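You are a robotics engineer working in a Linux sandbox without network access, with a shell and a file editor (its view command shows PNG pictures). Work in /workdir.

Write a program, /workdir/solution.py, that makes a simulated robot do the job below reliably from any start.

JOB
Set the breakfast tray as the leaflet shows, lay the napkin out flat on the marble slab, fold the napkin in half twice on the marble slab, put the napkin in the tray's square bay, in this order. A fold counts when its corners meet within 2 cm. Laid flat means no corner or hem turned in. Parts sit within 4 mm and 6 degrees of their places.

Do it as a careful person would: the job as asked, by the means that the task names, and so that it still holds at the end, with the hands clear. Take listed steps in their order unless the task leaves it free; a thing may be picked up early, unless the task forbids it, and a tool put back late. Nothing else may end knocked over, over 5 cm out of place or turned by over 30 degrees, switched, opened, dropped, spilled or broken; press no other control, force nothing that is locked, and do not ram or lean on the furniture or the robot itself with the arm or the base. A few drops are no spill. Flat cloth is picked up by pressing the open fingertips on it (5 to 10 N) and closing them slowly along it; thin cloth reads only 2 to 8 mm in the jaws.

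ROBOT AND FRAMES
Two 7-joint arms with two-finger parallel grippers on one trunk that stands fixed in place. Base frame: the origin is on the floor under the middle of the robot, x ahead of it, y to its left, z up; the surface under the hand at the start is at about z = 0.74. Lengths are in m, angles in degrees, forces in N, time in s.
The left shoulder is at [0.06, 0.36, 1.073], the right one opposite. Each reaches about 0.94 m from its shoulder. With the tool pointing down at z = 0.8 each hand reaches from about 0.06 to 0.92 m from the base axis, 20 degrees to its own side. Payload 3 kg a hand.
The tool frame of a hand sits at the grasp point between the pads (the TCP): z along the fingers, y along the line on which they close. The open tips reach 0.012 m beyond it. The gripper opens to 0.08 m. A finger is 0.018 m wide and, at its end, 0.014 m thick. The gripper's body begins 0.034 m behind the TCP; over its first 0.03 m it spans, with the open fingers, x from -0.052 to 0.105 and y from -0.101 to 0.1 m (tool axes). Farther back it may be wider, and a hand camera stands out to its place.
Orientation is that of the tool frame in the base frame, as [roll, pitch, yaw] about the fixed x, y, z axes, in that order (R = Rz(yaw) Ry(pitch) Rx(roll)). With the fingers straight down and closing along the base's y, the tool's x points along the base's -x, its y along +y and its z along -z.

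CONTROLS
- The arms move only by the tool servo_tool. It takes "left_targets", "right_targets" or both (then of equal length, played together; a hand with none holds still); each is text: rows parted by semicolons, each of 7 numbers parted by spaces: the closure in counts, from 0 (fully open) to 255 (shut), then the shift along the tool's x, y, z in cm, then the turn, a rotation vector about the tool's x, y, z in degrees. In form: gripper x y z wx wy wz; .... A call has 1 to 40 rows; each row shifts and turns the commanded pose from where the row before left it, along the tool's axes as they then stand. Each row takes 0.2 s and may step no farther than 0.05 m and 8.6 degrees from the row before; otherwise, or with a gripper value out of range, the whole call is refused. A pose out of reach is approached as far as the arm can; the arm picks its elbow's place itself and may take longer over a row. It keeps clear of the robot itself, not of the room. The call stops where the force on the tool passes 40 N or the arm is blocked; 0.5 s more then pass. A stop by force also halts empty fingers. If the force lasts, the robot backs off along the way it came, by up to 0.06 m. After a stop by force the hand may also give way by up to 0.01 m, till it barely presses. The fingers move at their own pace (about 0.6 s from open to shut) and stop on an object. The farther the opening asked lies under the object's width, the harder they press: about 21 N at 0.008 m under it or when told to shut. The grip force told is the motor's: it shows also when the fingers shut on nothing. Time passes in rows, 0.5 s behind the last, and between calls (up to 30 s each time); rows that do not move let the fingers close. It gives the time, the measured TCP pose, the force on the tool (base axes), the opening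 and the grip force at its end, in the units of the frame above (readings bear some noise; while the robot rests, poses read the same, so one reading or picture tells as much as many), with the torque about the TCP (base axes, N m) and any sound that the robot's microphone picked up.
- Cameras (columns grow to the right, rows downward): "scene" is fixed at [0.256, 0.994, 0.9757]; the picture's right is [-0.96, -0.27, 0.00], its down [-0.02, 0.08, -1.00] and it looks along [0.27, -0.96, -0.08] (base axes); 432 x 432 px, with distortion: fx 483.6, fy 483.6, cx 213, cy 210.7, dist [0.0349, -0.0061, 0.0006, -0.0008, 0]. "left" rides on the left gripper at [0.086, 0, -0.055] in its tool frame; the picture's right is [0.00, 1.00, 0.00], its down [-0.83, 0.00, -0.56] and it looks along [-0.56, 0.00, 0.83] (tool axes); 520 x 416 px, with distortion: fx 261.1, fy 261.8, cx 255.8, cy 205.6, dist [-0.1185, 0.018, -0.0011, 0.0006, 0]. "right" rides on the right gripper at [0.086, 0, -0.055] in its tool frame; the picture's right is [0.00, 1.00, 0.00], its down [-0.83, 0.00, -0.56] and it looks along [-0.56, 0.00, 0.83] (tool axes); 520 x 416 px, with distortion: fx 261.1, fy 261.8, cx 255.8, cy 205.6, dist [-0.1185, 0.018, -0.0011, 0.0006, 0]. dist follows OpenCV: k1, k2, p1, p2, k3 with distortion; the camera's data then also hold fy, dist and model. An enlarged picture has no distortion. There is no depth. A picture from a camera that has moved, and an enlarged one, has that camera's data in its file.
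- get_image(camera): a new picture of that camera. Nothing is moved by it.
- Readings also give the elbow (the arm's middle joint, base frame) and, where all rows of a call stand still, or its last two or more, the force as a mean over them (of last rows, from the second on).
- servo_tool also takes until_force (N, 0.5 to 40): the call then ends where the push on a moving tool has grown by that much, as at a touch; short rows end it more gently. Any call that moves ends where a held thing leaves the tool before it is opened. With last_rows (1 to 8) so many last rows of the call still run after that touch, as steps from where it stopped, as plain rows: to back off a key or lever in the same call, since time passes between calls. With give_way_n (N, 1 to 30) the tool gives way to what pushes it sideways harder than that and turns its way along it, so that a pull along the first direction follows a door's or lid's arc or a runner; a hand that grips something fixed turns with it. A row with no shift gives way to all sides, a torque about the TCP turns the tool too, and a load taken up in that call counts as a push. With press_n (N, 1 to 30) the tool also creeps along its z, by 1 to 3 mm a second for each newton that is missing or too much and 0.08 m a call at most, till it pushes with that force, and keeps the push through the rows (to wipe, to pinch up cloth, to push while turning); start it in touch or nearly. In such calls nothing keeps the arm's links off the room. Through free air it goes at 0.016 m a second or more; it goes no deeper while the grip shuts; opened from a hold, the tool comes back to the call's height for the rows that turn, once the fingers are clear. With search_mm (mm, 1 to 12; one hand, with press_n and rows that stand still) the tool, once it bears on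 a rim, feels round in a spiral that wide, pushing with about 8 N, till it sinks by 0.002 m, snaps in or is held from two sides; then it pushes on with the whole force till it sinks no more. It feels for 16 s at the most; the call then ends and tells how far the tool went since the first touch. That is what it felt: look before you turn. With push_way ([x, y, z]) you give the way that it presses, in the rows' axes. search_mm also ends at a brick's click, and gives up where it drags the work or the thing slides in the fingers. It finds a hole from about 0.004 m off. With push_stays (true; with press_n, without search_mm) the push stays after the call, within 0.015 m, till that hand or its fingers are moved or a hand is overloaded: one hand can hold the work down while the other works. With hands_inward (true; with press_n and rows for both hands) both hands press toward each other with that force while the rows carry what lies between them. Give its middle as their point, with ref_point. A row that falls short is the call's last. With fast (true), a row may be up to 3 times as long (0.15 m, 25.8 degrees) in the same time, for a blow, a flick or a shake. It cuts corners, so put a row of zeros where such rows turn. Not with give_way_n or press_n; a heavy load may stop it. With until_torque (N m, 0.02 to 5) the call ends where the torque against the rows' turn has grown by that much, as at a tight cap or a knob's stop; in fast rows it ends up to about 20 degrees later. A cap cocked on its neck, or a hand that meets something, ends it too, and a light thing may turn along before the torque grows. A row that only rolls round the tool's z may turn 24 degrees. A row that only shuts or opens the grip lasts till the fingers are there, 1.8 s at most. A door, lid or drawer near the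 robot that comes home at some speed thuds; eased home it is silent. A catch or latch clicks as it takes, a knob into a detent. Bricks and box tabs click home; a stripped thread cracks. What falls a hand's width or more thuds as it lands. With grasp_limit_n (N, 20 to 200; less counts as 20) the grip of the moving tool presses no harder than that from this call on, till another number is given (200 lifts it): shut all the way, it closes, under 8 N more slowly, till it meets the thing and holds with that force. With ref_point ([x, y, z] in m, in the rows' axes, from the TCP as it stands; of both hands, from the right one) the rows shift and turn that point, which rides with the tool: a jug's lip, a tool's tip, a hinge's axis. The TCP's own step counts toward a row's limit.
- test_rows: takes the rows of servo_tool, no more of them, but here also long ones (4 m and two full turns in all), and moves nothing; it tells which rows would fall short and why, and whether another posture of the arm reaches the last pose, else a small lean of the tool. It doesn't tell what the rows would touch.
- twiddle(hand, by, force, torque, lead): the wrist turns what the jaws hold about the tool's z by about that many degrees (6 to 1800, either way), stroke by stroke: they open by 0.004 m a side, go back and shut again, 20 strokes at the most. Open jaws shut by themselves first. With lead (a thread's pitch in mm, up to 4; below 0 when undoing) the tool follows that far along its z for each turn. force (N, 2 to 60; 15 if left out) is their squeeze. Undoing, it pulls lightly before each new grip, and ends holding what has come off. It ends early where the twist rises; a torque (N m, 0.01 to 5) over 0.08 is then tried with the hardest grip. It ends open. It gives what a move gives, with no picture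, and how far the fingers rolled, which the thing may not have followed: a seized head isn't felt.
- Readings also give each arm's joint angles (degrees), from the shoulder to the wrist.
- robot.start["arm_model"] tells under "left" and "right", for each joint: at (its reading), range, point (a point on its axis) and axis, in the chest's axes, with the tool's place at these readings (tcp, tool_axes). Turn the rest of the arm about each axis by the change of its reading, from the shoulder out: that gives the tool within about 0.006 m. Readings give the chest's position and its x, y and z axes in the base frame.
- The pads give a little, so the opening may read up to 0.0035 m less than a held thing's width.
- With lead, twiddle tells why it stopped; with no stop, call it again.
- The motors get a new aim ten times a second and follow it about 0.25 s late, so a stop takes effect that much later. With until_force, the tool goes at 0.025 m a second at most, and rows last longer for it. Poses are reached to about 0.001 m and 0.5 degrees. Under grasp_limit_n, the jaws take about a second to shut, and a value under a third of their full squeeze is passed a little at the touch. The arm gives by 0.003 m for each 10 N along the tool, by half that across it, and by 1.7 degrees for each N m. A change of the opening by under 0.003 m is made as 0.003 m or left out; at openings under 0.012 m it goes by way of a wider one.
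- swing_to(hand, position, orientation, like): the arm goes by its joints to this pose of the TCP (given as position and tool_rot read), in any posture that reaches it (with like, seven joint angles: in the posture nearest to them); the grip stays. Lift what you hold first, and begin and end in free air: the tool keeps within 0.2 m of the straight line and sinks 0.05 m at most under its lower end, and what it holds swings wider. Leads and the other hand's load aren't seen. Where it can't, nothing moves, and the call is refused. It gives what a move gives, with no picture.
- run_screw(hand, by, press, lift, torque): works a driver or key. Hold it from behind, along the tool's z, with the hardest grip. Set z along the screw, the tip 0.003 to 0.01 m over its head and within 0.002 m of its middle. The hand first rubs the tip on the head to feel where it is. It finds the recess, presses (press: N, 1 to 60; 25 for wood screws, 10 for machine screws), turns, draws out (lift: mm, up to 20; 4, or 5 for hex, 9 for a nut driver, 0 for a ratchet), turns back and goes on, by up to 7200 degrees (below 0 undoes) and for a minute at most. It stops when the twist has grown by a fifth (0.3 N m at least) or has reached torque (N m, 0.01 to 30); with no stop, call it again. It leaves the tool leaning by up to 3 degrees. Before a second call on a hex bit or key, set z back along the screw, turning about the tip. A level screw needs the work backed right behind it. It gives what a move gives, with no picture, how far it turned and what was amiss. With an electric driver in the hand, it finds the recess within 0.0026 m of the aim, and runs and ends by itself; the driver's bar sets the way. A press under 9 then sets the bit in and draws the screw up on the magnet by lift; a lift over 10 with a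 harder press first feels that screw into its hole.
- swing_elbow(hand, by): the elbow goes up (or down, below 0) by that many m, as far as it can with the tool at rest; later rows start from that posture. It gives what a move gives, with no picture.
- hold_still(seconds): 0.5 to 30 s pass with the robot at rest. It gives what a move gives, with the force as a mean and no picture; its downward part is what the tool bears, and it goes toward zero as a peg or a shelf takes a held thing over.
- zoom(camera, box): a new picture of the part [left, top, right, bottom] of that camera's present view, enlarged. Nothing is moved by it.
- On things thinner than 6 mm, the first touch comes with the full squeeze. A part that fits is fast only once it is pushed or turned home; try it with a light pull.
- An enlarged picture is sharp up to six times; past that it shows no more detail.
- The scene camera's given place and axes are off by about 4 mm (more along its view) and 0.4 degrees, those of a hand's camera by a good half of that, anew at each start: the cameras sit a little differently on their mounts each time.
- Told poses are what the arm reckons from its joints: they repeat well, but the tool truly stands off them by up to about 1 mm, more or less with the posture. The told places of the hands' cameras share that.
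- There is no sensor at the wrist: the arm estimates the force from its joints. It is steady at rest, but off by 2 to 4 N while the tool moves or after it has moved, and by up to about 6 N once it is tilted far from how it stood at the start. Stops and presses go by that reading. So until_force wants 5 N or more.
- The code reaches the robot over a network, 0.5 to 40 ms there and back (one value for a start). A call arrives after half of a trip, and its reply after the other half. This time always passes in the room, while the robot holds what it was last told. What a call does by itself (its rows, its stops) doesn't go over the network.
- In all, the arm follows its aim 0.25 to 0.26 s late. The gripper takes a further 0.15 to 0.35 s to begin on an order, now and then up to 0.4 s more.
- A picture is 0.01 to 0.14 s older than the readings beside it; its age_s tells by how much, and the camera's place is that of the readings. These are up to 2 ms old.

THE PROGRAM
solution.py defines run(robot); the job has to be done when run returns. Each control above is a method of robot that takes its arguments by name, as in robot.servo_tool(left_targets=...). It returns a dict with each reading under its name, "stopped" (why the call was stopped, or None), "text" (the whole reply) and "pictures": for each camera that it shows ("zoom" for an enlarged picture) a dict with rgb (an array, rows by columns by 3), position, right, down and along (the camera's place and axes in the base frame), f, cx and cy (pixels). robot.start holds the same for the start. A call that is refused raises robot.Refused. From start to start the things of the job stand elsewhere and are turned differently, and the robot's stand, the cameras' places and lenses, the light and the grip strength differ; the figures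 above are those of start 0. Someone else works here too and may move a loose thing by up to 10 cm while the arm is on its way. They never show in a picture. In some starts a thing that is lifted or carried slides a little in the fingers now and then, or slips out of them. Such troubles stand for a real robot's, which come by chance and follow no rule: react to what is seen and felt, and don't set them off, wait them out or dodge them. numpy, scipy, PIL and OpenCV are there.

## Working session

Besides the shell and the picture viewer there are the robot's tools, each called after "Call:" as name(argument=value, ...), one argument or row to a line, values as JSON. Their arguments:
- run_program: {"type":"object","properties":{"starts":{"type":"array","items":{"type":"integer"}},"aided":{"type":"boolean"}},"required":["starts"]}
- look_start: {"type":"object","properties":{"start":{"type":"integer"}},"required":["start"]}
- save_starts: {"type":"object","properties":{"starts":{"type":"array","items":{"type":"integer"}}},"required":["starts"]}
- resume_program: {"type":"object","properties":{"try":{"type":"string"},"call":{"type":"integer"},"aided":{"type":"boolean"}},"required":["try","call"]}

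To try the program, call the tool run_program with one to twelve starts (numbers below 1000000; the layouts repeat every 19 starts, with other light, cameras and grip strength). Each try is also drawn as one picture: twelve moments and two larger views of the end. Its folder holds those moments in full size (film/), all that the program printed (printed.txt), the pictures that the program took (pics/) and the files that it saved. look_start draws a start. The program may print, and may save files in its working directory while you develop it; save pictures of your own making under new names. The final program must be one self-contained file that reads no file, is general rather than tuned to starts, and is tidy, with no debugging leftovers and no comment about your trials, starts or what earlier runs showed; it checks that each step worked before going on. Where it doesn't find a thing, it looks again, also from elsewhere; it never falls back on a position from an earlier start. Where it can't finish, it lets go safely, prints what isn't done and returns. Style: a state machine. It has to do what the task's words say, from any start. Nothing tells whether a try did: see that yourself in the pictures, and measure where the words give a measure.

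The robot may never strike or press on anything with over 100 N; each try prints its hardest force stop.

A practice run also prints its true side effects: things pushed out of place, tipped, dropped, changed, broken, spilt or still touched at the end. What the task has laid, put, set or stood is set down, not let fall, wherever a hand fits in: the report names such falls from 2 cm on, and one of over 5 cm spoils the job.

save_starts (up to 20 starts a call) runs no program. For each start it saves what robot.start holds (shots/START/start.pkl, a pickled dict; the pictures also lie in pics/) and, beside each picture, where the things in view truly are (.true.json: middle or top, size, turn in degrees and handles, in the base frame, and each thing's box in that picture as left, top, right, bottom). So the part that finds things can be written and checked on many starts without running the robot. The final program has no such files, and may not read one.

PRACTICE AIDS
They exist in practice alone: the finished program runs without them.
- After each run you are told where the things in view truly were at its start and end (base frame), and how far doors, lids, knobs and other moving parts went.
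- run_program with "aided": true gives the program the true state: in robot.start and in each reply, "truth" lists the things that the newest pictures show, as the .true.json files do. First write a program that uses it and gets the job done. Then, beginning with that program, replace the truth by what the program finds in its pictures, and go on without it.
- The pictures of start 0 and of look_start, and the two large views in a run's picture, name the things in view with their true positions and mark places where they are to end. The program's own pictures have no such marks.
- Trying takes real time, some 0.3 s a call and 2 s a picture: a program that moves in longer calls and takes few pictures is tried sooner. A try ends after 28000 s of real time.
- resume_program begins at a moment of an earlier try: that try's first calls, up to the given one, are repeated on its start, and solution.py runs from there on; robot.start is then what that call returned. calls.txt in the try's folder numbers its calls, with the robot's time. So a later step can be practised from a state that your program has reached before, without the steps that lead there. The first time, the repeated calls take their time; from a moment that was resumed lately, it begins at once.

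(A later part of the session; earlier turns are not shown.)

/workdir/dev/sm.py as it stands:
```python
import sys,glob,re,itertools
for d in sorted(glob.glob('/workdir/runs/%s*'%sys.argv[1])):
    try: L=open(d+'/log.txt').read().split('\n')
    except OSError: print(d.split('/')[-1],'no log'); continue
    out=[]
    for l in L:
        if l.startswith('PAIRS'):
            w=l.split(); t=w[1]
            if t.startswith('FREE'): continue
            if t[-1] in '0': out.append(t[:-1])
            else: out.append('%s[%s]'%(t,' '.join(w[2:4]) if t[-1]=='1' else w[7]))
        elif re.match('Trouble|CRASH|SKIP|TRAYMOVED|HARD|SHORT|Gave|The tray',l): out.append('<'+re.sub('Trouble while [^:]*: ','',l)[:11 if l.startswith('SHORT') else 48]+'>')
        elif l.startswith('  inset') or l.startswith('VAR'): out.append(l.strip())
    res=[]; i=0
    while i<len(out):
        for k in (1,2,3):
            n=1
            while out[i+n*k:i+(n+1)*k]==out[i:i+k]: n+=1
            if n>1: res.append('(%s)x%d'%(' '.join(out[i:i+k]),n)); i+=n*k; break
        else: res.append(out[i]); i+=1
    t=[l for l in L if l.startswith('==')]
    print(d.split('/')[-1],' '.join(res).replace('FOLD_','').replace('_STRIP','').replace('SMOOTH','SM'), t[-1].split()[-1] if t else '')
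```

Call:
run_program(
  starts=[300,301,302,303,304,305,306,307,308,309,310,311],
  aided=true,
)

```text
start 300: the program ran to its end; ended at 2760 s after 1662 calls; force stops 1, the hardest at 40 N; side effects: none; picture: runs/059_start300/film.png
truly, at the start (base frame, m): blue coffee beaker middle [0.66, 0.289, 0.773], turned -142.0 degrees; small honey pot middle [0.759, 0.391, 0.766], turned 10.0 degrees; yellow egg cup middle [0.574, 0.338, 0.763], turned -82.0 degrees; boiled egg middle [0.626, 0.429, 0.767], turned 114.0 degrees; salt shaker middle [0.39, 0.299, 0.769], turned 6.0 degrees; pepper shaker middle [0.396, 0.397, 0.769], turned -24.0 degrees; green butter pot middle [0.471, 0.315, 0.754], turned -175.0 degrees; napkin middle [0.533, 0.043, 0.756], its own corners [[0.548, 0.08, 0.741], [0.623, 0.043, 0.746], [0.57, -0.077, 0.741], [0.401, 0.103, 0.742]], 35% lying open; marble slab top [0.545, 0.04, 0.74], turned 90.0 degrees; tray's square bay top [0.471, -0.306, 0.747], turned -90.0 degrees; wooden egg rest middle [0.51, 0.42, 0.749], turned -90.0 degrees; breakfast tray middle [0.538, -0.306, 0.756], turned -90.0 degrees; fat ball middle [0.405, 0.55, 0.781], turned -90.0 degrees; red feeder roof middle [0.575, 0.6, 0.78], turned 0.0 degrees; fat ball middle [0.405, 0.63, 0.781], turned -90.0 degrees; breakfast leaflet middle [0.821, 0.035, 0.873], turned -88.0 degrees
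truly, at the end (base frame, m): blue coffee beaker middle [0.676, -0.379, 0.78], turned 82.0 degrees; small honey pot middle [0.556, -0.101, 0.766], turned -69.0 degrees; yellow egg cup middle [0.661, -0.306, 0.77], turned -157.0 degrees; boiled egg middle [0.661, -0.306, 0.802], turned 105.0 degrees; salt shaker middle [0.604, -0.236, 0.776], turned -85.0 degrees; pepper shaker middle [0.604, -0.376, 0.776], turned -84.0 degrees; green butter pot middle [0.599, -0.307, 0.761], turned -101.0 degrees; napkin middle [0.465, -0.306, 0.75], its own corners [[0.39, -0.223, 0.749], [0.389, -0.225, 0.749], [0.393, -0.224, 0.748], [0.388, -0.24, 0.755]], 26% lying open; marble slab top [0.545, 0.04, 0.74], turned 90.0 degrees; tray's square bay top [0.471, -0.306, 0.747], turned -90.0 degrees; fat ball middle [0.405, 0.55, 0.781], turned -90.0 degrees; fat ball middle [0.405, 0.63, 0.781], turned -90.0 degrees; slotted plant pot middle [0.405, -0.593, 0.771], turned -90.0 degrees; slotted plant pot middle [0.405, -0.51, 0.771], turned -90.0 degrees; level float middle [0.49, -0.505, 0.785], turned -90.0 degrees; slotted plant pot middle [0.405, -0.676, 0.771], turned -90.0 degrees

start 301: the program ran to its end; ended at 2458 s after 1562 calls; force stops 1, the hardest at 53 N; side effects: none; picture: runs/059_start301/film.png
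truly, at the start (base frame, m): blue coffee beaker middle [0.625, 0.325, 0.773], turned -130.0 degrees; small honey pot middle [0.486, 0.299, 0.766], turned 161.0 degrees; yellow egg cup middle [0.38, 0.456, 0.763], turned 6.0 degrees; boiled egg middle [0.45, 0.424, 0.767], turned -110.0 degrees; salt shaker middle [0.426, 0.329, 0.769], turned 174.0 degrees; pepper shaker middle [0.387, 0.382, 0.769], turned -28.0 degrees; green butter pot middle [0.662, 0.449, 0.754], turned -121.0 degrees; napkin middle [0.503, 0.085, 0.755], its own corners [[0.53, 0.114, 0.741], [0.602, 0.072, 0.741], [0.526, -0.058, 0.741], [0.372, 0.141, 0.742]], 35% lying open; marble slab top [0.545, 0.04, 0.74], turned 90.0 degrees; tray's square bay top [0.471, -0.306, 0.747], turned -90.0 degrees; wooden egg rest middle [0.51, 0.42, 0.749], turned -90.0 degrees; breakfast leaflet middle [0.818, 0.098, 0.873], turned -94.0 degrees; breakfast tray middle [0.538, -0.306, 0.756], turned -90.0 degrees; red feeder roof middle [0.575, 0.6, 0.78], turned 0.0 degrees; fat ball middle [0.405, 0.55, 0.781], turned -90.0 degrees
truly, at the end (base frame, m): blue coffee beaker middle [0.677, -0.377, 0.78], turned 125.0 degrees; small honey pot middle [0.674, -0.234, 0.773], turned -146.0 degrees; yellow egg cup middle [0.66, -0.306, 0.77], turned -41.0 degrees; boiled egg middle [0.66, -0.306, 0.802], turned -109.0 degrees; salt shaker middle [0.453, -0.022, 0.769], turned -3.0 degrees; pepper shaker middle [0.604, -0.376, 0.776], turned -132.0 degrees; green butter pot middle [0.599, -0.306, 0.761], turned 118.0 degrees; napkin middle [0.464, -0.303, 0.75], its own corners [[0.385, -0.223, 0.753], [0.385, -0.228, 0.751], [0.387, -0.226, 0.75], [0.384, -0.24, 0.755]], 25% lying open; marble slab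 top [0.545, 0.04, 0.74], turned 90.0 degrees; tray's square bay top [0.471, -0.306, 0.747], turned -90.0 degrees; fat ball middle [0.405, 0.55, 0.781], turned -90.0 degrees; fat ball middle [0.405, 0.63, 0.781], turned -90.0 degrees; slotted plant pot middle [0.405, -0.593, 0.771], turned -90.0 degrees; slotted plant pot middle [0.405, -0.51, 0.771], turned -90.0 degrees; level float middle [0.49, -0.505, 0.785], turned -90.0 degrees; slotted plant pot middle [0.405, -0.676, 0.771], turned -90.0 degrees

start 302: the program ran to its end; ended at 2826 s after 1569 calls; force stops 0; side effects: none; picture: runs/059_start302/film.png
truly, at the start (base frame, m): blue coffee beaker middle [0.843, 0.279, 0.773], turned 122.0 degrees; small honey pot middle [0.499, 0.259, 0.766], turned -169.0 degrees; yellow egg cup middle [0.472, 0.397, 0.763], turned 13.0 degrees; boiled egg middle [0.417, 0.307, 0.767], turned -101.0 degrees; salt shaker middle [0.711, 0.322, 0.769], turned 44.0 degrees; pepper shaker middle [0.677, 0.232, 0.769], turned -154.0 degrees; green butter pot middle [0.438, 0.235, 0.754], turned -13.0 degrees; napkin middle [0.575, 0.016, 0.756], its own corners [[0.622, 0.049, 0.741], [0.648, -0.031, 0.758], [0.57, -0.116, 0.741], [0.498, 0.133, 0.741]], 34% lying open; marble slab top [0.595, -0.01, 0.74], turned 90.0 degrees; tray's square bay top [0.521, -0.356, 0.747], turned -90.0 degrees; breakfast tray middle [0.588, -0.356, 0.756], turned -90.0 degrees; wooden egg rest middle [0.56, 0.37, 0.749], turned -90.0 degrees; fat ball middle [0.455, 0.5, 0.781], turned -90.0 degrees; level float middle [0.54, -0.555, 0.785], turned -90.0 degrees; cork stopper middle [0.615, -0.553, 0.765], turned -90.0 degrees; fat ball middle [0.455, 0.58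, 0.781], turned -90.0 degrees
truly, at the end (base frame, m): blue coffee beaker middle [0.726, -0.429, 0.78], turned 2.0 degrees; small honey pot middle [0.725, -0.283, 0.773], turned -133.0 degrees; yellow egg cup middle [0.711, -0.356, 0.77], turned -2.0 degrees; boiled egg middle [0.711, -0.357, 0.802], turned -161.0 degrees; salt shaker middle [0.654, -0.287, 0.776], turned -61.0 degrees; pepper shaker middle [0.655, -0.425, 0.776], turned 131.0 degrees; green butter pot middle [0.652, -0.356, 0.761], turned -88.0 degrees; napkin middle [0.518, -0.353, 0.75], its own corners [[0.442, -0.278, 0.753], [0.437, -0.281, 0.748], [0.444, -0.274, 0.758], [0.444, -0.273, 0.751]], 25% lying open; marble slab top [0.595, -0.01, 0.74], turned 90.0 degrees; tray's square bay top [0.521, -0.356, 0.747], turned -90.0 degrees; fat ball middle [0.455, 0.58, 0.781], turned -90.0 degrees; fat ball middle [0.455, 0.5, 0.781], turned -90.0 degrees; slotted plant pot middle [0.455, -0.56, 0.771], turned -90.0 degrees; fat ball middle [0.455, 0.66, 0.781], turned -90.0 degrees; slotted plant pot middle [0.455, -0.643, 0.771], turned -90.0 degrees; level float middle [0.54, -0.555, 0.785], turned -90.0 degrees

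start 303: the program ran to its end; ended at 1177 s after 692 calls; force stops 0; side effects: none; picture: runs/059_start303/film.png
truly, at the start (base frame, m): blue coffee beaker middle [0.81, 0.336, 0.773], turned -60.0 degrees; small honey pot middle [0.698, 0.419, 0.766], turned 13.0 degrees; yellow egg cup middle [0.609, 0.336, 0.763], turned -156.0 degrees; boiled egg middle [0.48, 0.309, 0.767], turned -82.0 degrees; salt shaker middle [0.486, 0.374, 0.769], turned -62.0 degrees; pepper shaker middle [0.541, 0.292, 0.769], turned -85.0 degrees; green butter pot middle [0.466, 0.456, 0.754], turned -93.0 degrees; napkin middle [0.575, 0.027, 0.756], its own corners [[0.606, 0.074, 0.741], [0.681, 0.019, 0.746], [0.603, -0.067, 0.741], [0.444, 0.108, 0.742]], 35% lying open; marble slab top [0.595, 0.04, 0.74], turned 90.0 degrees; tray's square bay top [0.521, -0.306, 0.747], turned -90.0 degrees; breakfast tray middle [0.588, -0.306, 0.756], turned -90.0 degrees; wooden egg rest middle [0.56, 0.42, 0.749], turned -90.0 degrees; fat ball middle [0.455, 0.55, 0.781], turned -90.0 degrees; breakfast leaflet middle [0.83, 0.056, 0.873], turned -94.0 degrees; fat ball middle [0.455, 0.63, 0.781], turned -90.0 degrees; red feeder roof middle [0.625, 0.6, 0.78], turned 0.0 degrees
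truly, at the end (base frame, m): blue coffee beaker middle [0.726, -0.378, 0.78], turned 150.0 degrees; small honey pot middle [0.725, -0.233, 0.773], turned 58.0 degrees; yellow egg cup middle [0.71, -0.306, 0.77], turned 115.0 degrees; boiled egg middle [0.71, -0.306, 0.802], turned -172.0 degrees; salt shaker middle [0.656, -0.236, 0.776], turned 178.0 degrees; pepper shaker middle [0.655, -0.376, 0.776], turned -160.0 degrees; green butter pot middle [0.65, -0.307, 0.761], turned -40.0 degrees; napkin middle [0.527, -0.302, 0.75], its own corners [[0.467, -0.221, 0.768], [0.459, -0.219, 0.757], [0.456, -0.235, 0.749], [0.453, -0.221, 0.748]], 26% lying open; marble slab top [0.595, 0.04, 0.74], turned 90.0 degrees; tray's square bay top [0.521, -0.306, 0.747], turned -90.0 degrees; fat ball middle [0.455, 0.55, 0.781], turned -90.0 degrees; slotted plant pot middle [0.455, -0.593, 0.771], turned -90.0 degrees; fat ball middle [0.455, 0.63, 0.781], turned -90.0 degrees; slotted plant pot middle [0.455, -0.51, 0.771], turned -90.0 degrees; slotted plant pot middle [0.455, -0.676, 0.771], turned -90.0 degrees; level float middle [0.54, -0.505, 0.785], turned -90.0 degrees

start 304: the program ran to its end; ended at 2646 s after 1462 calls; force stops 0; side effects: none; picture: runs/059_start304/film.png
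truly, at the start (base frame, m): blue coffee beaker middle [0.46, 0.215, 0.773], turned 96.0 degrees; small honey pot middle [0.704, 0.304, 0.766], turned 170.0 degrees; yellow egg cup middle [0.799, 0.211, 0.763], turned -121.0 degrees; boiled egg middle [0.585, 0.213, 0.767], turned -59.0 degrees; salt shaker middle [0.571, 0.343, 0.769], turned -16.0 degrees; pepper shaker middle [0.379, 0.354, 0.769], turned -150.0 degrees; green butter pot middle [0.323, 0.207, 0.754], turned -157.0 degrees; napkin middle [0.409, -0.063, 0.755], its own corners [[0.443, -0.031, 0.741], [0.498, -0.092, 0.759], [0.437, -0.183, 0.741], [0.303, 0.031, 0.743]], 33% lying open; marble slab top [0.495, -0.06, 0.74], turned 90.0 degrees; tray's square bay top [0.421, -0.406, 0.747], turned -90.0 degrees; breakfast leaflet middle [0.738, -0.061, 0.873], turned -94.0 degrees; wooden egg rest middle [0.46, 0.32, 0.749], turned -90.0 degrees; breakfast tray middle [0.488, -0.406, 0.756], turned -90.0 degrees; red feeder roof middle [0.525, 0.5, 0.78], turned 0.0 degrees; fat ball middle [0.355, 0.45, 0.781], turned -90.0 degrees; clear sight tube middle [0.585, -0.605, 0.774], turned -90.0 degrees
truly, at the end (base frame, m): blue coffee beaker middle [0.624, -0.478, 0.78], turned -53.0 degrees; small honey pot middle [0.623, -0.333, 0.773], turned 95.0 degrees; yellow egg cup middle [0.606, -0.406, 0.77], turned -113.0 degrees; boiled egg middle [0.438, 0.004, 0.76], turned 33.0 degrees; salt shaker middle [0.552, -0.335, 0.776], turned -61.0 degrees; pepper shaker middle [0.552, -0.475, 0.776], turned 136.0 degrees; green butter pot middle [0.549, -0.404, 0.761], turned 127.0 degrees; napkin middle [0.419, -0.389, 0.75], its own corners [[0.342, -0.315, 0.748], [0.339, -0.317, 0.748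], [0.341, -0.311, 0.749], [0.35, -0.328, 0.761]], 26% lying open; marble slab top [0.495, -0.06, 0.74], turned 90.0 degrees; tray's square bay top [0.419, -0.406, 0.747], turned -90.0 degrees; fat ball middle [0.355, 0.53, 0.781], turned -90.0 degrees; fat ball middle [0.355, 0.61, 0.781], turned -90.0 degrees; level float middle [0.44, -0.605, 0.785], turned -90.0 degrees; slotted plant pot middle [0.355, -0.61, 0.771], turned -90.0 degrees; fat ball middle [0.355, 0.45, 0.781], turned -90.0 degrees; red feeder roof middle [0.525, 0.5, 0.78], turned 0.0 degrees

start 305: the program ran to its end; ended at 2387 s after 1312 calls; force stops 0; side effects: none; picture: runs/059_start305/film.png
truly, at the start (base frame, m): blue coffee beaker middle [0.672, 0.2, 0.773], turned -5.0 degrees; small honey pot middle [0.672, 0.307, 0.766], turned 75.0 degrees; yellow egg cup middle [0.588, 0.185, 0.763], turned -89.0 degrees; boiled egg middle [0.45, 0.361, 0.767], turned 161.0 degrees; salt shaker middle [0.512, 0.217, 0.769], turned 134.0 degrees; pepper shaker middle [0.744, 0.306, 0.769], turned 138.0 degrees; green butter pot middle [0.451, 0.226, 0.754], turned -135.0 degrees; napkin middle [0.537, -0.094, 0.753], its own corners [[0.565, -0.07, 0.74], [0.629, -0.139, 0.75], [0.541, -0.24, 0.741], [0.404, -0.034, 0.742]], 35% lying open; marble slab top [0.595, -0.06, 0.74], turned 90.0 degrees; tray's square bay top [0.521, -0.406, 0.747], turned -90.0 degrees; wooden egg rest middle [0.56, 0.32, 0.749], turned -90.0 degrees; fat ball middle [0.455, 0.45, 0.781], turned -90.0 degrees; breakfast tray middle [0.588, -0.406, 0.756], turned -90.0 degrees; breakfast leaflet middle [0.821, -0.058, 0.873], turned -88.0 degrees; red feeder roof middle [0.625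, 0.5, 0.78], turned 0.0 degrees; fat ball middle [0.455, 0.53, 0.781], turned -90.0 degrees
truly, at the end (base frame, m): blue coffee beaker middle [0.727, -0.478, 0.78], turned -80.0 degrees; small honey pot middle [0.725, -0.333, 0.773], turned 90.0 degrees; yellow egg cup middle [0.71, -0.405, 0.77], turned -105.0 degrees; boiled egg middle [0.71, -0.405, 0.802], turned 100.0 degrees; salt shaker middle [0.655, -0.336, 0.776], turned 44.0 degrees; pepper shaker middle [0.655, -0.476, 0.776], turned -12.0 degrees; green butter pot middle [0.65, -0.406, 0.761], turned -149.0 degrees; napkin middle [0.519, -0.399, 0.75], its own corners [[0.446, -0.319, 0.753], [0.44, -0.322, 0.753], [0.439, -0.327, 0.752], [0.45, -0.321, 0.758]], 25% lying open; marble slab top [0.595, -0.06, 0.74], turned 90.0 degrees; tray's square bay top [0.521, -0.406, 0.747], turned -90.0 degrees; fat ball middle [0.455, 0.53, 0.781], turned -90.0 degrees; fat ball middle [0.455, 0.61, 0.781], turned -90.0 degrees; slotted plant pot middle [0.455, -0.61, 0.771], turned -90.0 degrees; fat ball middle [0.455, 0.45, 0.781], turned -90.0 degrees; level float middle [0.54, -0.605, 0.785], turned -90.0 degrees; slotted plant pot middle [0.455, -0.693, 0.771], turned -90.0 degrees

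start 306: the program ran to its end; ended at 2566 s after 1548 calls; force stops 1, the hardest at 40 N; side effects: none; picture: runs/059_start306/film.png
truly, at the start (base frame, m): blue coffee beaker middle [0.672, 0.186, 0.773], turned 3.0 degrees; small honey pot middle [0.627, 0.346, 0.766], turned 31.0 degrees; yellow egg cup middle [0.807, 0.224, 0.763], turned 154.0 degrees; boiled egg middle [0.515, 0.178, 0.767], turned 150.0 degrees; salt shaker middle [0.61, 0.202, 0.769], turned -177.0 degrees; pepper shaker middle [0.435, 0.189, 0.769], turned -88.0 degrees; green butter pot middle [0.377, 0.278, 0.754], turned 22.0 degrees; napkin middle [0.513, -0.109, 0.757], its own corners [[0.552, -0.064, 0.741], [0.596, -0.12, 0.759], [0.563, -0.176, 0.749], [0.392, -0.033, 0.741]], 31% lying open; marble slab top [0.545, -0.06, 0.74], turned 90.0 degrees; tray's square bay top [0.471, -0.406, 0.747], turned -90.0 degrees; breakfast tray middle [0.538, -0.406, 0.756], turned -90.0 degrees; wooden egg rest middle [0.51, 0.32, 0.749], turned -90.0 degrees; level float middle [0.49, -0.605, 0.785], turned -90.0 degrees; cork stopper middle [0.565, -0.603, 0.765], turned -90.0 degrees; red feeder roof middle [0.575, 0.5, 0.78], turned 0.0 degrees; breakfast leaflet middle [0.826, -0.055, 0.873], turned -89.0 degrees
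truly, at the end (base frame, m): blue coffee beaker middle [0.676, -0.478, 0.78], turned -57.0 degrees; small honey pot middle [0.47, -0.407, 0.775], turned 87.0 degrees; yellow egg cup middle [0.661, -0.405, 0.77], turned 123.0 degrees; boiled egg middle [0.661, -0.405, 0.802], turned 135.0 degrees; salt shaker middle [0.591, -0.353, 0.774], turned 162.0 degrees; pepper shaker middle [0.605, -0.475, 0.776], turned -148.0 degrees; green butter pot middle [0.6, -0.404, 0.761], turned -70.0 degrees; napkin middle [0.468, -0.416, 0.751], its own corners [[0.393, -0.336, 0.751], [0.398, -0.341, 0.749], [0.398, -0.325, 0.749], [0.39, -0.34, 0.752]], 25% lying open; marble slab top [0.545, -0.06, 0.74], turned 90.0 degrees; tray's square bay top [0.471, -0.406, 0.747], turned -90.0 degrees; fat ball middle [0.405, 0.53, 0.781], turned -90.0 degrees; fat ball middle [0.405, 0.61, 0.781], turned -90.0 degrees; slotted plant pot middle [0.405, -0.61, 0.771], turned -90.0 degrees; fat ball middle [0.405, 0.45, 0.781], turned -90.0 degrees; level float middle [0.49, -0.605, 0.785], turned -90.0 degrees; slotted plant pot middle [0.405, -0.693, 0.771], turned -90.0 degrees

start 307: the program ran to its end; ended at 1773 s after 1119 calls; force stops 0; side effects: breakfast salt broken; picture: runs/059_start307/film.png
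truly, at the start (base frame, m): blue coffee beaker middle [0.788, 0.339, 0.773], turned 45.0 degrees; small honey pot middle [0.689, 0.232, 0.766], turned 94.0 degrees; yellow egg cup middle [0.587, 0.296, 0.763], turned -83.0 degrees; boiled egg middle [0.428, 0.276, 0.767], turned 45.0 degrees; salt shaker middle [0.414, 0.415, 0.769], turned 1.0 degrees; pepper shaker middle [0.497, 0.419, 0.769], turned -18.0 degrees; green butter pot middle [0.529, 0.227, 0.754], turned 25.0 degrees; napkin middle [0.565, 0.051, 0.757], its own corners [[0.599, 0.079, 0.74], [0.652, 0.034, 0.771], [0.554, -0.026, 0.741], [0.473, 0.147, 0.742]], 33% lying open; marble slab top [0.595, -0.01, 0.74], turned 90.0 degrees; tray's square bay top [0.521, -0.356, 0.747], turned -90.0 degrees; wooden egg rest middle [0.56, 0.37, 0.749], turned -90.0 degrees; fat ball middle [0.455, 0.5, 0.781], turned -90.0 degrees; breakfast tray middle [0.588, -0.356, 0.756], turned -90.0 degrees; fat ball middle [0.455, 0.58, 0.781], turned -90.0 degrees; red feeder roof middle [0.625, 0.55, 0.78], turned 0.0 degrees; breakfast leaflet middle [0.854, -0.005, 0.873], turned -91.0 degrees
truly, at the end (base frame, m): blue coffee beaker middle [0.745, -0.481, 0.78], turned -30.0 degrees; small honey pot middle [0.743, -0.338, 0.773], turned 109.0 degrees; yellow egg cup middle [0.728, -0.408, 0.77], turned -98.0 degrees; boiled egg middle [0.729, -0.408, 0.802], turned 1.0 degrees; salt shaker middle [-8.68, 3.7, -59.979], turned 110.0 degrees; pepper shaker middle [0.497, 0.419, 0.769], turned -18.0 degrees; green butter pot middle [0.668, -0.409, 0.761], turned 70.0 degrees; napkin middle [0.565, 0.051, 0.757], its own corners [[0.599, 0.079, 0.74], [0.652, 0.034, 0.771], [0.554, -0.026, 0.741],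 [0.473, 0.147, 0.742]], 33% lying open; marble slab top [0.595, -0.01, 0.74], turned 90.0 degrees; tray's square bay top [0.538, -0.409, 0.747], turned -90.0 degrees; fat ball middle [0.455, 0.58, 0.781], turned -90.0 degrees; slotted plant pot middle [0.455, -0.56, 0.771], turned -90.0 degrees; fat ball middle [0.455, 0.5, 0.781], turned -90.0 degrees; fat ball middle [0.455, 0.66, 0.781], turned -90.0 degrees; slotted plant pot middle [0.455, -0.643, 0.771], turned -90.0 degrees; level float middle [0.54, -0.555, 0.785], turned -90.0 degrees

start 308: the program ran to its end; ended at 924 s after 578 calls; force stops 0; side effects: none; picture: runs/059_start308/film.png
truly, at the start (base frame, m): blue coffee beaker middle [0.742, 0.414, 0.773], turned -73.0 degrees; small honey pot middle [0.644, 0.435, 0.766], turned 95.0 degrees; yellow egg cup middle [0.42, 0.345, 0.763], turned 30.0 degrees; boiled egg middle [0.739, 0.501, 0.767], turned 53.0 degrees; salt shaker middle [0.387, 0.495, 0.769], turned -3.0 degrees; pepper shaker middle [0.602, 0.37, 0.769], turned 33.0 degrees; green butter pot middle [0.365, 0.44, 0.754], turned 70.0 degrees; napkin middle [0.522, 0.062, 0.757], its own corners [[0.542, 0.097, 0.741], [0.621, 0.05, 0.767], [0.554, -0.043, 0.741], [0.385, 0.117, 0.741]], 37% lying open; marble slab top [0.545, 0.09, 0.74], turned 90.0 degrees; tray's square bay top [0.471, -0.256, 0.747], turned -90.0 degrees; wooden egg rest middle [0.51, 0.47, 0.749], turned -90.0 degrees; fat ball middle [0.405, 0.6, 0.781], turned -90.0 degrees; breakfast tray middle [0.538, -0.256, 0.756], turned -90.0 degrees; red feeder roof middle [0.575, 0.65, 0.78], turned 0.0 degrees; breakfast leaflet middle [0.787, 0.093, 0.873], turned -92.0 degrees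; fat ball middle [0.405, 0.68, 0.781], turned -90.0 degrees
truly, at the end (base frame, m): blue coffee beaker middle [0.676, -0.328, 0.78], turned 122.0 degrees; small honey pot middle [0.675, -0.183, 0.773], turned 40.0 degrees; yellow egg cup middle [0.659, -0.254, 0.77], turned -30.0 degrees; boiled egg middle [0.659, -0.254, 0.802], turned -130.0 degrees; salt shaker middle [0.605, -0.185, 0.776], turned -48.0 degrees; pepper shaker middle [0.605, -0.326, 0.776], turned -42.0 degrees; green butter pot middle [0.6, -0.254, 0.761], turned 23.0 degrees; napkin middle [0.464, -0.255, 0.75], its own corners [[0.39, -0.174, 0.75], [0.382, -0.179, 0.751], [0.376, -0.182, 0.751], [0.396, -0.185, 0.758]], 26% lying open; marble slab top [0.545, 0.09, 0.74], turned 90.0 degrees; tray's square bay top [0.471, -0.255, 0.747], turned -90.0 degrees; fat ball middle [0.405, 0.6, 0.781], turned -90.0 degrees; slotted plant pot middle [0.405, -0.543, 0.771], turned -90.0 degrees; slotted plant pot middle [0.405, -0.626, 0.771], turned -90.0 degrees; fat ball middle [0.405, 0.68, 0.781], turned -90.0 degrees; slotted plant pot middle [0.405, -0.46, 0.771], turned -90.0 degrees; parsley seedling middle [0.405, -0.703, 0.787], turned -90.0 degrees

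start 309: the program ran to its end; ended at 2667 s after 1444 calls; force stops 0; side effects: none; picture: runs/059_start309/film.png
truly, at the start (base frame, m): blue coffee beaker middle [0.81, 0.248, 0.773], turned 38.0 degrees; small honey pot middle [0.751, 0.333, 0.766], turned -120.0 degrees; yellow egg cup middle [0.634, 0.227, 0.763], turned -93.0 degrees; boiled egg middle [0.71, 0.234, 0.767], turned -140.0 degrees; salt shaker middle [0.544, 0.224, 0.769], turned 178.0 degrees; pepper shaker middle [0.489, 0.233, 0.769], turned -145.0 degrees; green butter pot middle [0.444, 0.177, 0.754], turned 81.0 degrees; napkin middle [0.638, -0.044, 0.756], its own corners [[0.654, -0.016, 0.741], [0.733, -0.039, 0.743], [0.705, -0.144, 0.742], [0.497, 0.008, 0.741]], 34% lying open; marble slab top [0.645, -0.06, 0.74], turned 90.0 degrees; tray's square bay top [0.571, -0.406, 0.747], turned -90.0 degrees; breakfast tray middle [0.638, -0.406, 0.756], turned -90.0 degrees; wooden egg rest middle [0.61, 0.32, 0.749], turned -90.0 degrees; fat ball middle [0.505, 0.45, 0.781], turned -90.0 degrees; level float middle [0.59, -0.605, 0.785], turned -90.0 degrees; slotted plant pot middle [0.505, -0.61, 0.771], turned -90.0 degrees; cork stopper middle [0.665, -0.603, 0.765], turned -90.0 degrees
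truly, at the end (base frame, m): blue coffee beaker middle [0.776, -0.476, 0.78], turned -111.0 degrees; small honey pot middle [0.775, -0.333, 0.773], turned 152.0 degrees; yellow egg cup middle [0.487, -0.036, 0.763], turned 8.0 degrees; boiled egg middle [0.487, -0.034, 0.795], turned -69.0 degrees; salt shaker middle [0.69, -0.319, 0.774], turned -151.0 degrees; pepper shaker middle [0.705, -0.475, 0.776], turned 160.0 degrees; green butter pot middle [0.701, -0.405, 0.761], turned 6.0 degrees; napkin middle [0.574, -0.401, 0.75], its own corners [[0.497, -0.324, 0.754], [0.498, -0.325, 0.748], [0.496, -0.327, 0.748], [0.512, -0.333, 0.75]], 25% lying open; marble slab top [0.645, -0.06, 0.74], turned 90.0 degrees; tray's square bay top [0.571, -0.406, 0.747], turned -90.0 degrees; fat ball middle [0.505, 0.53, 0.781], turned -90.0 degrees; fat ball middle [0.505, 0.61, 0.781], turned -90.0 degrees; slotted plant pot middle [0.505, -0.61, 0.771], turned -90.0 degrees; fat ball middle [0.505, 0.45, 0.781], turned -90.0 degrees; slotted plant pot middle [0.505, -0.693, 0.771], turned -90.0 degrees; short roof peg middle [0.5, 0.697, 0.767], turned -90.0 degrees

start 310: the program ran to its end; ended at 2849 s after 1790 calls; force stops 0; side effects: none; picture: runs/059_start310/film.png
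truly, at the start (base frame, m): blue coffee beaker middle [0.737, 0.303, 0.773], turned 149.0 degrees; small honey pot middle [0.827, 0.339, 0.766], turned 22.0 degrees; yellow egg cup middle [0.624, 0.276, 0.763], turned 163.0 degrees; boiled egg middle [0.533, 0.246, 0.767], turned 13.0 degrees; salt shaker middle [0.69, 0.406, 0.769], turned -18.0 degrees; pepper shaker middle [0.488, 0.316, 0.769], turned 83.0 degrees; green butter pot middle [0.478, 0.37, 0.754], turned 176.0 degrees; napkin middle [0.621, -0.012, 0.755], its own corners [[0.653, 0.0, 0.741], [0.675, -0.08, 0.741], [0.563, -0.175, 0.741], [0.544, 0.111, 0.741]], 40% lying open; marble slab top [0.645, -0.01, 0.74], turned 90.0 degrees; tray's square bay top [0.571, -0.356, 0.747], turned -90.0 degrees; wooden egg rest middle [0.61, 0.37, 0.749], turned -90.0 degrees; fat ball middle [0.505, 0.5, 0.781], turned -90.0 degrees; red feeder roof middle [0.675, 0.55, 0.78], turned 0.0 degrees; fat ball middle [0.505, 0.58, 0.781], turned -90.0 degrees; breakfast tray middle [0.638, -0.356, 0.756], turned -90.0 degrees; fat ball middle [0.505, 0.66, 0.781], turned -90.0 degrees
truly, at the end (base frame, m): blue coffee beaker middle [0.776, -0.43, 0.78], turned 13.0 degrees; small honey pot middle [0.776, -0.286, 0.773], turned 26.0 degrees; yellow egg cup middle [0.761, -0.356, 0.77], turned 118.0 degrees; boiled egg middle [0.762, -0.356, 0.802], turned -32.0 degrees; salt shaker middle [0.691, -0.308, 0.774], turned -22.0 degrees; pepper shaker middle [0.706, -0.427, 0.776], turned 8.0 degrees; green butter pot middle [0.7, -0.357, 0.761], turned -62.0 degrees; napkin middle [0.568, -0.355, 0.75], its own corners [[0.493, -0.272, 0.752], [0.491, -0.276, 0.751], [0.495, -0.274, 0.751], [0.488,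 -0.286, 0.751]], 25% lying open; marble slab top [0.645, -0.01, 0.74], turned 90.0 degrees; tray's square bay top [0.571, -0.356, 0.747], turned -90.0 degrees; fat ball middle [0.505, 0.58, 0.781], turned -90.0 degrees; fat ball middle [0.505, 0.5, 0.781], turned -90.0 degrees; slotted plant pot middle [0.505, -0.56, 0.771], turned -90.0 degrees; fat ball middle [0.505, 0.66, 0.781], turned -90.0 degrees; slotted plant pot middle [0.505, -0.643, 0.771], turned -90.0 degrees; level float middle [0.59, -0.555, 0.785], turned -90.0 degrees

start 311: the program ran to its end; ended at 2577 s after 1498 calls; force stops 0; side effects: none; picture: runs/059_start311/film.png
truly, at the start (base frame, m): blue coffee beaker middle [0.793, 0.245, 0.773], turned 3.0 degrees; small honey pot middle [0.454, 0.31, 0.766], turned 166.0 degrees; yellow egg cup middle [0.704, 0.205, 0.763], turned 140.0 degrees; boiled egg middle [0.671, 0.292, 0.767], turned -22.0 degrees; salt shaker middle [0.493, 0.371, 0.769], turned 16.0 degrees; pepper shaker middle [0.427, 0.217, 0.769], turned 45.0 degrees; green butter pot middle [0.591, 0.216, 0.754], turned 87.0 degrees; napkin middle [0.581, -0.077, 0.755], its own corners [[0.612, -0.044, 0.741], [0.671, -0.105, 0.741], [0.61, -0.187, 0.744], [0.451, 0.006, 0.741]], 36% lying open; marble slab top [0.595, -0.06, 0.74], turned 90.0 degrees; tray's square bay top [0.521, -0.406, 0.747], turned -90.0 degrees; wooden egg rest middle [0.56, 0.32, 0.749], turned -90.0 degrees; breakfast tray middle [0.588, -0.406, 0.756], turned -90.0 degrees; red feeder roof middle [0.625, 0.5, 0.78], turned 0.0 degrees; fat ball middle [0.455, 0.45, 0.781], turned -90.0 degrees; breakfast leaflet middle [0.887, -0.06, 0.873], turned -90.0 degrees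; fat ball middle [0.455, 0.53, 0.781], turned -90.0 degrees
truly, at the end (base frame, m): blue coffee beaker middle [0.726, -0.479, 0.78], turned -132.0 degrees; small honey pot middle [0.726, -0.333, 0.773], turned 169.0 degrees; yellow egg cup middle [0.711, -0.406, 0.77], turned 110.0 degrees; boiled egg middle [0.711, -0.406, 0.802], turned -90.0 degrees; salt shaker middle [0.655, -0.337, 0.776], turned -17.0 degrees; pepper shaker middle [0.654, -0.477, 0.776], turned -16.0 degrees; green butter pot middle [0.65, -0.404, 0.761], turned 29.0 degrees; napkin middle [0.521, -0.403, 0.75], its own corners [[0.448, -0.327, 0.756], [0.449, -0.325, 0.751], [0.435, -0.334, 0.75], [0.449, -0.319, 0.751]], 26% lying open; marble slab top [0.595, -0.06, 0.74], turned 90.0 degrees; tray's square bay top [0.521, -0.406, 0.747], turned -90.0 degrees; fat ball middle [0.455, 0.53, 0.781], turned -90.0 degrees; fat ball middle [0.455, 0.61, 0.781], turned -90.0 degrees; slotted plant pot middle [0.455, -0.61, 0.771], turned -90.0 degrees; fat ball middle [0.455, 0.45, 0.781], turned -90.0 degrees; level float middle [0.54, -0.605, 0.785], turned -90.0 degrees; slotted plant pot middle [0.455, -0.693, 0.771], turned -90.0 degrees
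```

```bash
cd /workdir; python3 dev/sm.py 059 | cut -c1-1100
```

```text
059_start300 <the egg is not where it was.> SPREAD OFFER HANG_OUT MIDDLE SM OFFER FOLD1[4/3 11/8] OFFER1[4/4 10/7] OFFER1[3/3 9/7] <the napkin's end was not well caught.> OFFER1[4/3 8/6] FOLD2[13/11] OFFER2[13/12] (stow[15/14])x2 stow[16/15] stow[18/17] STOW2[18/17] <HARD 1283.5 {} stopped in row 14 (right hand): t> <the right hand was stopped on its way (stopped i> (<the tray is not where it was.>)x13 <Gave up putting a held part aside. Not done: sea> 2696.1
059_start301 SPREAD SM OFFER FOLD1[1/1 9/5] OFFER1[4/4 9/6] FOLD2[10/10] OFFER2[10/10] (stow[16/16])x2 stow[17/16] stow[17/17] STOW2[17/17] <the right hand was stopped on its way (stopped i> <the tray is not where it was.> <the salt shaker is not where it was.> (<no hand can get at the fallen salt shaker.>)x5 <the salt shaker is not where it seemed to be.> (<no hand can get at the fallen salt shaker.>)x4 <the salt shaker is not where it seemed to be.> <no hand can get at the fallen salt shaker.> <Gave up putting a held part aside. Not done: sea> 2420.2
059_start302 (SPREAD)x2 OFFER HANG_OUT MIDDLE (SM)x2 SPREAD SM OFFER FOLD1[8/7 10/5] OFFER1[9/3 9/7] OFFER1[8/1 8/7] FOLD2[23/22] OFFER2[22/21] stow[18/17] stow[19/18] stow[17/17] stow[15/11] STOW2[14/10] (<no hand can get at the fallen egg cup.>)x8 <the fingers met something on their way down to t> (<no hand can get at the fallen egg cup.>)x6 <Gave up putting a held part aside. Not done: sea> 2768.7
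059_start303 (SPREAD)x4 OFFER HANG_OUT MIDDLE SM OFFER FOLD1[14/14 19/15] OFFER1[14/14 22/14] OFFER1[15/15 20/14] FOLD2[32/25] OFFER2[31/24] (stow[31/24])x2 stow[29/26] stow[28/20] STOW2[26/18] <The tray is set, and the napkin lies folded in i> 1158.0
059_start304 (SPREAD)x2 (SM)x2 OFFER HANG_OUT MIDDLE SM OFFER FOLD1[6/6 18/9] OFFER1[7/6 18/11] FOLD2[24/21] OFFER2[24/21] (stow[24/21])x2 stow[23/18] stow[22/18] STOW2[23/19] (<no hand can get at the fallen egg cup.>)x14 <the egg cup is not where it was.> <Gave up putting a held part aside. Not done: sea> 2625.1
059_start305 SPREAD SM OFFER FOLD1[10/7 12/11] OFFER1[8/8 10/5] FOLD2[17/16] OFFER2[17/16] (stow[16/15])x2 stow[17/16] stow[14/13] STOW2[14/13] (<no hand can get at the fallen egg cup.>)x8 <the fingers met something on their way down to t> (<no hand can get at the fallen egg cup.>)x3 <the fingers met something on their way down to t> (<no hand can get at the fallen egg cup.>)x2 <Gave up putting a held part aside. Not done: sea> 2329.7
059_start306 <SHORT left > SPREAD OFFER MIDDLE SM (OFFER)x2 FOLD1[2/1 3/3] OFFER1[4/4 6/5] MIDDLE1[5/5 5/5] OFFER1[5/5 5/5] FOLD2[9/8] OFFER2[10/9] (stow[12/11])x2 stow[16/15] stow[17/17] STOW2[17/17] <SHORT right> <HARD 965.0 {} stopped in row 7 (right hand): the> <the right hand was stopped on its way (stopped i> (<the tray is not where it was.>)x11 <Gave up seating a part. Not done: seat the honey> 2472.8
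059_start307 (<the egg is not where it was.>)x2 <the tray is not where it was.> <the right hand was stopped on its way (stopped i> (<the salt shaker is not where it seemed to be.> <no hand can get at the fallen salt shaker.>)x2 <no hand can get at the fallen salt shaker.> (<the salt shaker is not where it seemed to be.>)x2 (<no hand can get at the fallen salt shaker.>)x3 <the salt shaker is not where it seemed to be.> <Gave up putting a held part aside. Not done: sea> 1735.6
059_start308 SPREAD SM (OFFER)x2 FOLD1[11/11 13/4] OFFER1[6/6 14/4] OFFER1[7/6 14/5] FOLD2[19/18] OFFER2[19/18] stow[20/18] stow[20/19] stow[20/18] stow[21/20] STOW2[21/20] <The tray is set, and the napkin lies folded in i> 911.0
059_start309 (<the right hand was stopped on its way (stopped i>)x2 (SPREAD)x3 OFFER <the napkin's end was not well caught.> HANG_OUT MIDDLE SM OFFER FOLD1[4/3 20/17] OFFER1[4/2 20/18] OFFER1[4/2 22/18] FOLD2[18/15] OFFER2[19/15] (stow[19/16])x2 stow[18/18] stow[19/19] STOW2[19/18] (<no hand can get at the fallen egg cup.>)x10 <the right hand was stopped on its way (stopped i> <no hand can get at the fallen egg cup.> <the egg cup is not where it seemed to be.> <Gave up putting a held part aside. Not done: sea> 2631.8
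059_start310 SPREAD SM OFFER FOLD1[6/6 6/6] OFFER1[5/5 6/6] FOLD2[11/11] OFFER2[10/10] stow[11/11] stow[14/14] (stow[17/17])x2 STOW2[15/15] (<SHORT right> <the tray is not where it was.>)x2 (<the tray is not where it was.>)x3 (<no hand can get at the fallen salt shaker.>)x10 <Gave up putting a held part aside. Not done: sea> 2796.9
059_start311 SPREAD <SHORT left > SPREAD (SM)x2 OFFER HANG_OUT (SM)x2 <SHORT left > SPREAD SM OFFER FOLD1[12/5 16/16] OFFER1[11/5 17/17] <the napkin's end was not well caught.> OFFER1[13/6 19/18] FOLD2[22/22] OFFER2[22/21] stow[21/21] stow[22/22] stow[24/24] stow[21/21] STOW2[21/21] <the egg is not where it seemed to be.> <the fingers did not close on the egg.> (<no hand can get at the fallen egg.>)x2 <the fingers did not close on the egg.> <the tray is nowhere to be seen.> <the fingers did not close on the egg.> <no hand can get at the fallen egg.> (<the fingers did not close on the egg.>)x2 <the egg is not where it seemed to be.> (<the tray is nowhere to be seen.>)x7 <Gave up checking the tray. Not done: seat the eg> 2559.7
```

```bash
cd /workdir && awk '/== LAST_CHECK/{f=1} f' runs/059_start302/log.txt | cut -c1-170 | head -90
```

```text
== LAST_CHECK 1133.5
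  tray [ 0.531  -0.3573  0.026 ] 0.58 1.0
  tray [ 0.5303 -0.3571  0.026 ] 0.72 1.0
  confirm egg cup [13.8  -3.35  0.  ] 0.61
  confirm egg [-6.8 -1.6  0. ] 0.59
  confirm honey pot [-10.55  -7.2    0.  ] 0.45
  confirm beaker [-7.75 10.8   0.  ] 0.41
  confirm butter pot [-11.4    1.85   0.  ] 0.6
  confirm salt shaker [-10.15  -2.55   0.  ] 0.64
  confirm pepper shaker [-10.55  -5.75   0.  ] 0.61
  tray [ 0.5326 -0.3571 -0.007 ] 0.66 1.0
  confirm egg cup [ -1.4 -14.5   0. ] 0.62
  confirm egg [10.55 14.5   0.  ] 0.6
  confirm honey pot [ 11.05 -14.65   0.  ] 0.51
  confirm beaker [9.9 9.1 0. ] 0.56
  confirm butter pot [-9.35  8.4   0.  ] 0.53
  confirm salt shaker [  8.4  -12.95   0.  ] 0.58
  confirm pepper shaker [-11.3   3.5   0. ] 0.69
  tray [ 0.5311 -0.3569  0.2815] 0.65 1.0
  confirm egg cup [-3.75 12.15  0.  ] 0.57
  confirm egg [ 4.15 -3.85  0.  ] 0.59
  confirm honey pot [-12.4    2.25   0.  ] 0.56
  confirm beaker [6.25 3.35 0.  ] 0.56
  confirm butter pot [-11.05  -8.45   0.  ] 0.59
  confirm salt shaker [-1.15 -2.95  0.  ] 0.56
  confirm pepper shaker [ 0.1  14.65  0.  ] 0.53
== FIND_PARTS 1146.4
  elbow left [-24.2, -23.0, 31.3, 149.1, 14.4, 59.8, -4.0] 1153.7 -> [-12.7, -21.0, 20.0, 149.4, 9.2, 58.8, 0.2] 1154.8 [-0.1 -0.7  1.   0.  -0.1 -0. ]
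  survey egg rest [0.5592 0.3688 0.74  ] 0.36
  survey egg [ 0.7807 -0.1232  0.74  ] 0.1
  survey pepper shaker [0.7819 0.2097 0.74  ] 0.08
  survey butter pot [0.4513 0.4931 0.74  ] 0.02
  survey egg cup [0.4442 0.476  0.74  ] 0.01
  survey honey pot [ 0.7809 -0.117   0.74  ] 0.01
  survey beaker [0.9678 0.4626 0.74  ] 0.01
  elbow left [-33.1, 8.9, 32.4, 132.7, -12.5, 41.8, -61.5] 1169.9 -> [-33.1, 8.9, 32.4, 132.7, -12.5, 41.8, -61.5] 1170.7 [-0.2 -1.   0.4 -0.1 -0.2  0. ]
  elbow left [-29.6, -7.3, 35.1, 154.6, 1.0, 30.3, -105.6] 1173.1 -> [-29.6, -7.3, 35.1, 154.6, 1.0, 30.4, -105.5] 1173.9 [-0.2 -0.2  1.  -0.  -0.2 -0. ]
  elbow left [-26.9, 0.6, 60.4, 128.6, 0.1, 57.3, 3.5] 1177.5 -> [-26.9, 0.6, 60.4, 128.6, 0.1, 57.3, 3.5] 1178.3 [-0.3 -0.3  1.3  0.  -0.1  0.3]
  survey egg rest [0.559 0.369 0.74 ] 0.39
  survey egg cup [ 0.7368 -0.2983  0.74  ] 0.15
  survey egg [ 0.4302 -0.3249  0.747 ] 0.12
  survey honey pot [ 0.7302 -0.2882  0.74  ] 0.11
  survey pepper shaker [0.7888 0.2099 0.74  ] 0.06
  survey butter pot [ 0.7686 -0.3319  0.74  ] 0.03
  survey beaker [0.9791 0.3717 0.74  ] 0.01
  elbow right [9.3, 0.2, 28.3, 126.2, 2.2, 59.4, 16.3] 1192.5 -> [9.3, 0.2, 28.3, 126.2, 2.2, 59.4, 16.3] 1193.3 [-1.7 -0.  -0.4  0.1  0.1  0.2]
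  survey egg rest [0.559 0.369 0.74 ] 0.39
  survey beaker [ 0.7336 -0.4367  0.74  ] 0.29
  survey pepper shaker [ 0.6562 -0.4283  0.747 ] 0.25
  survey honey pot [ 0.7317 -0.2841  0.74  ] 0.24
  survey butter pot [ 0.6523 -0.3578  0.747 ] 0.24
  survey egg [ 0.4311 -0.3793  0.747 ] 0.11
  survey egg cup [ 0.7236 -0.3234  0.74  ] 0.05
  sv 146
  fallen egg (array([ 0.4311, -0.3793,  0.747 ]), array([0., 0., 1.]), np.float64(0.25)) (array([ 0.4353, -0.3889,  0.7714]), array([-0.1942,  0.9784, -0.0709]), np.float
  fallen egg cup (array([ 0.7236, -0.3234,  0.74  ]), array([0., 0., 1.]), np.float64(0.17)) (array([ 0.7045, -0.384 ,  0.7952]), array([-0.6924,  0.7196, -0.0516]), np.f
== SET_PART 1199.6
== RIGHT_PART 1199.6
  elbow right [-30.2, 51.4, 35.7, 85.0, -25.8, 65.5, -148.0] 1236.8 -> [-20.2, 47.0, 22.1, 85.7, -13.6, 62.9, -154.4] 1237.9 [ 0.3  0.9 -0.4  0.2 -0.2 -0. ]
  fallen egg cup (array([ 0.6866, -0.391 ,  0.747 ]), array([0., 0., 1.]), np.float64(0.2)) (array([ 0.7317, -0.3684,  0.7815]), array([-0.8141,  0.577 , -0.0655]), np.fl
  TRUTH {'name': 'yellow egg cup', 'centre': [0.711, -0.357, 0.77], 'size': [0.049, 0.049, 0.046], 'yaw': -2.0, 'tilt': 0, 'foot_top_z': [0.747, 0.793]}
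  lying (array([ 0.7317, -0.3682,  0.7814]), array([-0.8142,  0.5773, -0.0615]), np.float64(0.617)) (array([ 0.6957, -0.3381,  0.7834]), array([ 0.5446, -0.8312, -0.1119]
Trouble while standing a fallen part up: no hand can get at the fallen egg cup.
== FREE_PART 1237.9
== CHECK_TRAY 1237.9
  tray [ 0.5875 -0.3571 -0.0792] 0.5 1.0
  tray [ 0.5876 -0.3571 -0.1693] 0.55 1.0
  confirm salt shaker [-1.2 -0.4  0. ] 0.94
== FIND_PARTS 1248.0
  elbow left [-34.4, -26.0, 41.4, 148.7, 19.7, 61.2, -8.5] 1255.4 -> [-29.3, -24.4, 36.4, 149.0, 16.8, 60.4, -6.2] 1256.3 [-0.1 -0.9  0.9 -0.3  0.1 -0. ]
  elbow left [-29.8, 18.7, 36.7, 109.3, -12.4, 60.5, 12.5] 1259.5 -> [-5.7, 15.4, 10.5, 109.5, -2.8, 59.6, 6.0] 1260.9 [ 0.2 -1.5  0.4  0.  -0.   0.3]
  survey egg rest [0.559  0.3688 0.74  ] 0.37
  survey pepper shaker [0.7845 0.2101 0.74  ] 0.07
  survey egg [ 0.7793 -0.1236  0.74  ] 0.07
  survey butter pot [0.4545 0.4941 0.74  ] 0.01
  survey egg cup [0.4439 0.4761 0.74  ] 0.01
  survey beaker [0.9707 0.4636 0.74  ] 0.01
  survey honey pot [0.3871 0.4863 0.74  ] 0.01
  elbow left [-9.9, 0.2, 43.5, 128.8, 0.2, 57.0, 3.4] 1278.4 -> [-9.9, 0.2, 43.5, 128.8, 0.2, 57.0, 3.3] 1279.2 [-0.8 -0.5  1.3 -0.1  0.  -0. ]
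  survey egg rest [0.5589 0.3693 0.74  ] 0.4
  survey honey pot [ 0.7318 -0.2932  0.747 ] 0.13
  survey egg [ 0.7226 -0.2411  0.74  ] 0.13
  survey egg cup [ 0.7437 -0.2982  0.747 ] 0.07
  survey pepper shaker [0.7851 0.2107 0.74  ] 0.05
  survey butter pot [ 0.7725 -0.3306  0.74  ] 0.04
  survey beaker [0.9695 0.4632 0.74  ] 0.01
  survey egg rest [0.559  0.3693 0.74  ] 0.4
  survey honey pot [ 0.7266 -0.2848  0.747 ] 0.39
  survey beaker [ 0.7277 -0.4313  0.747 ] 0.35
  survey butter pot [ 0.6521 -0.3578  0.747 ] 0.26
```

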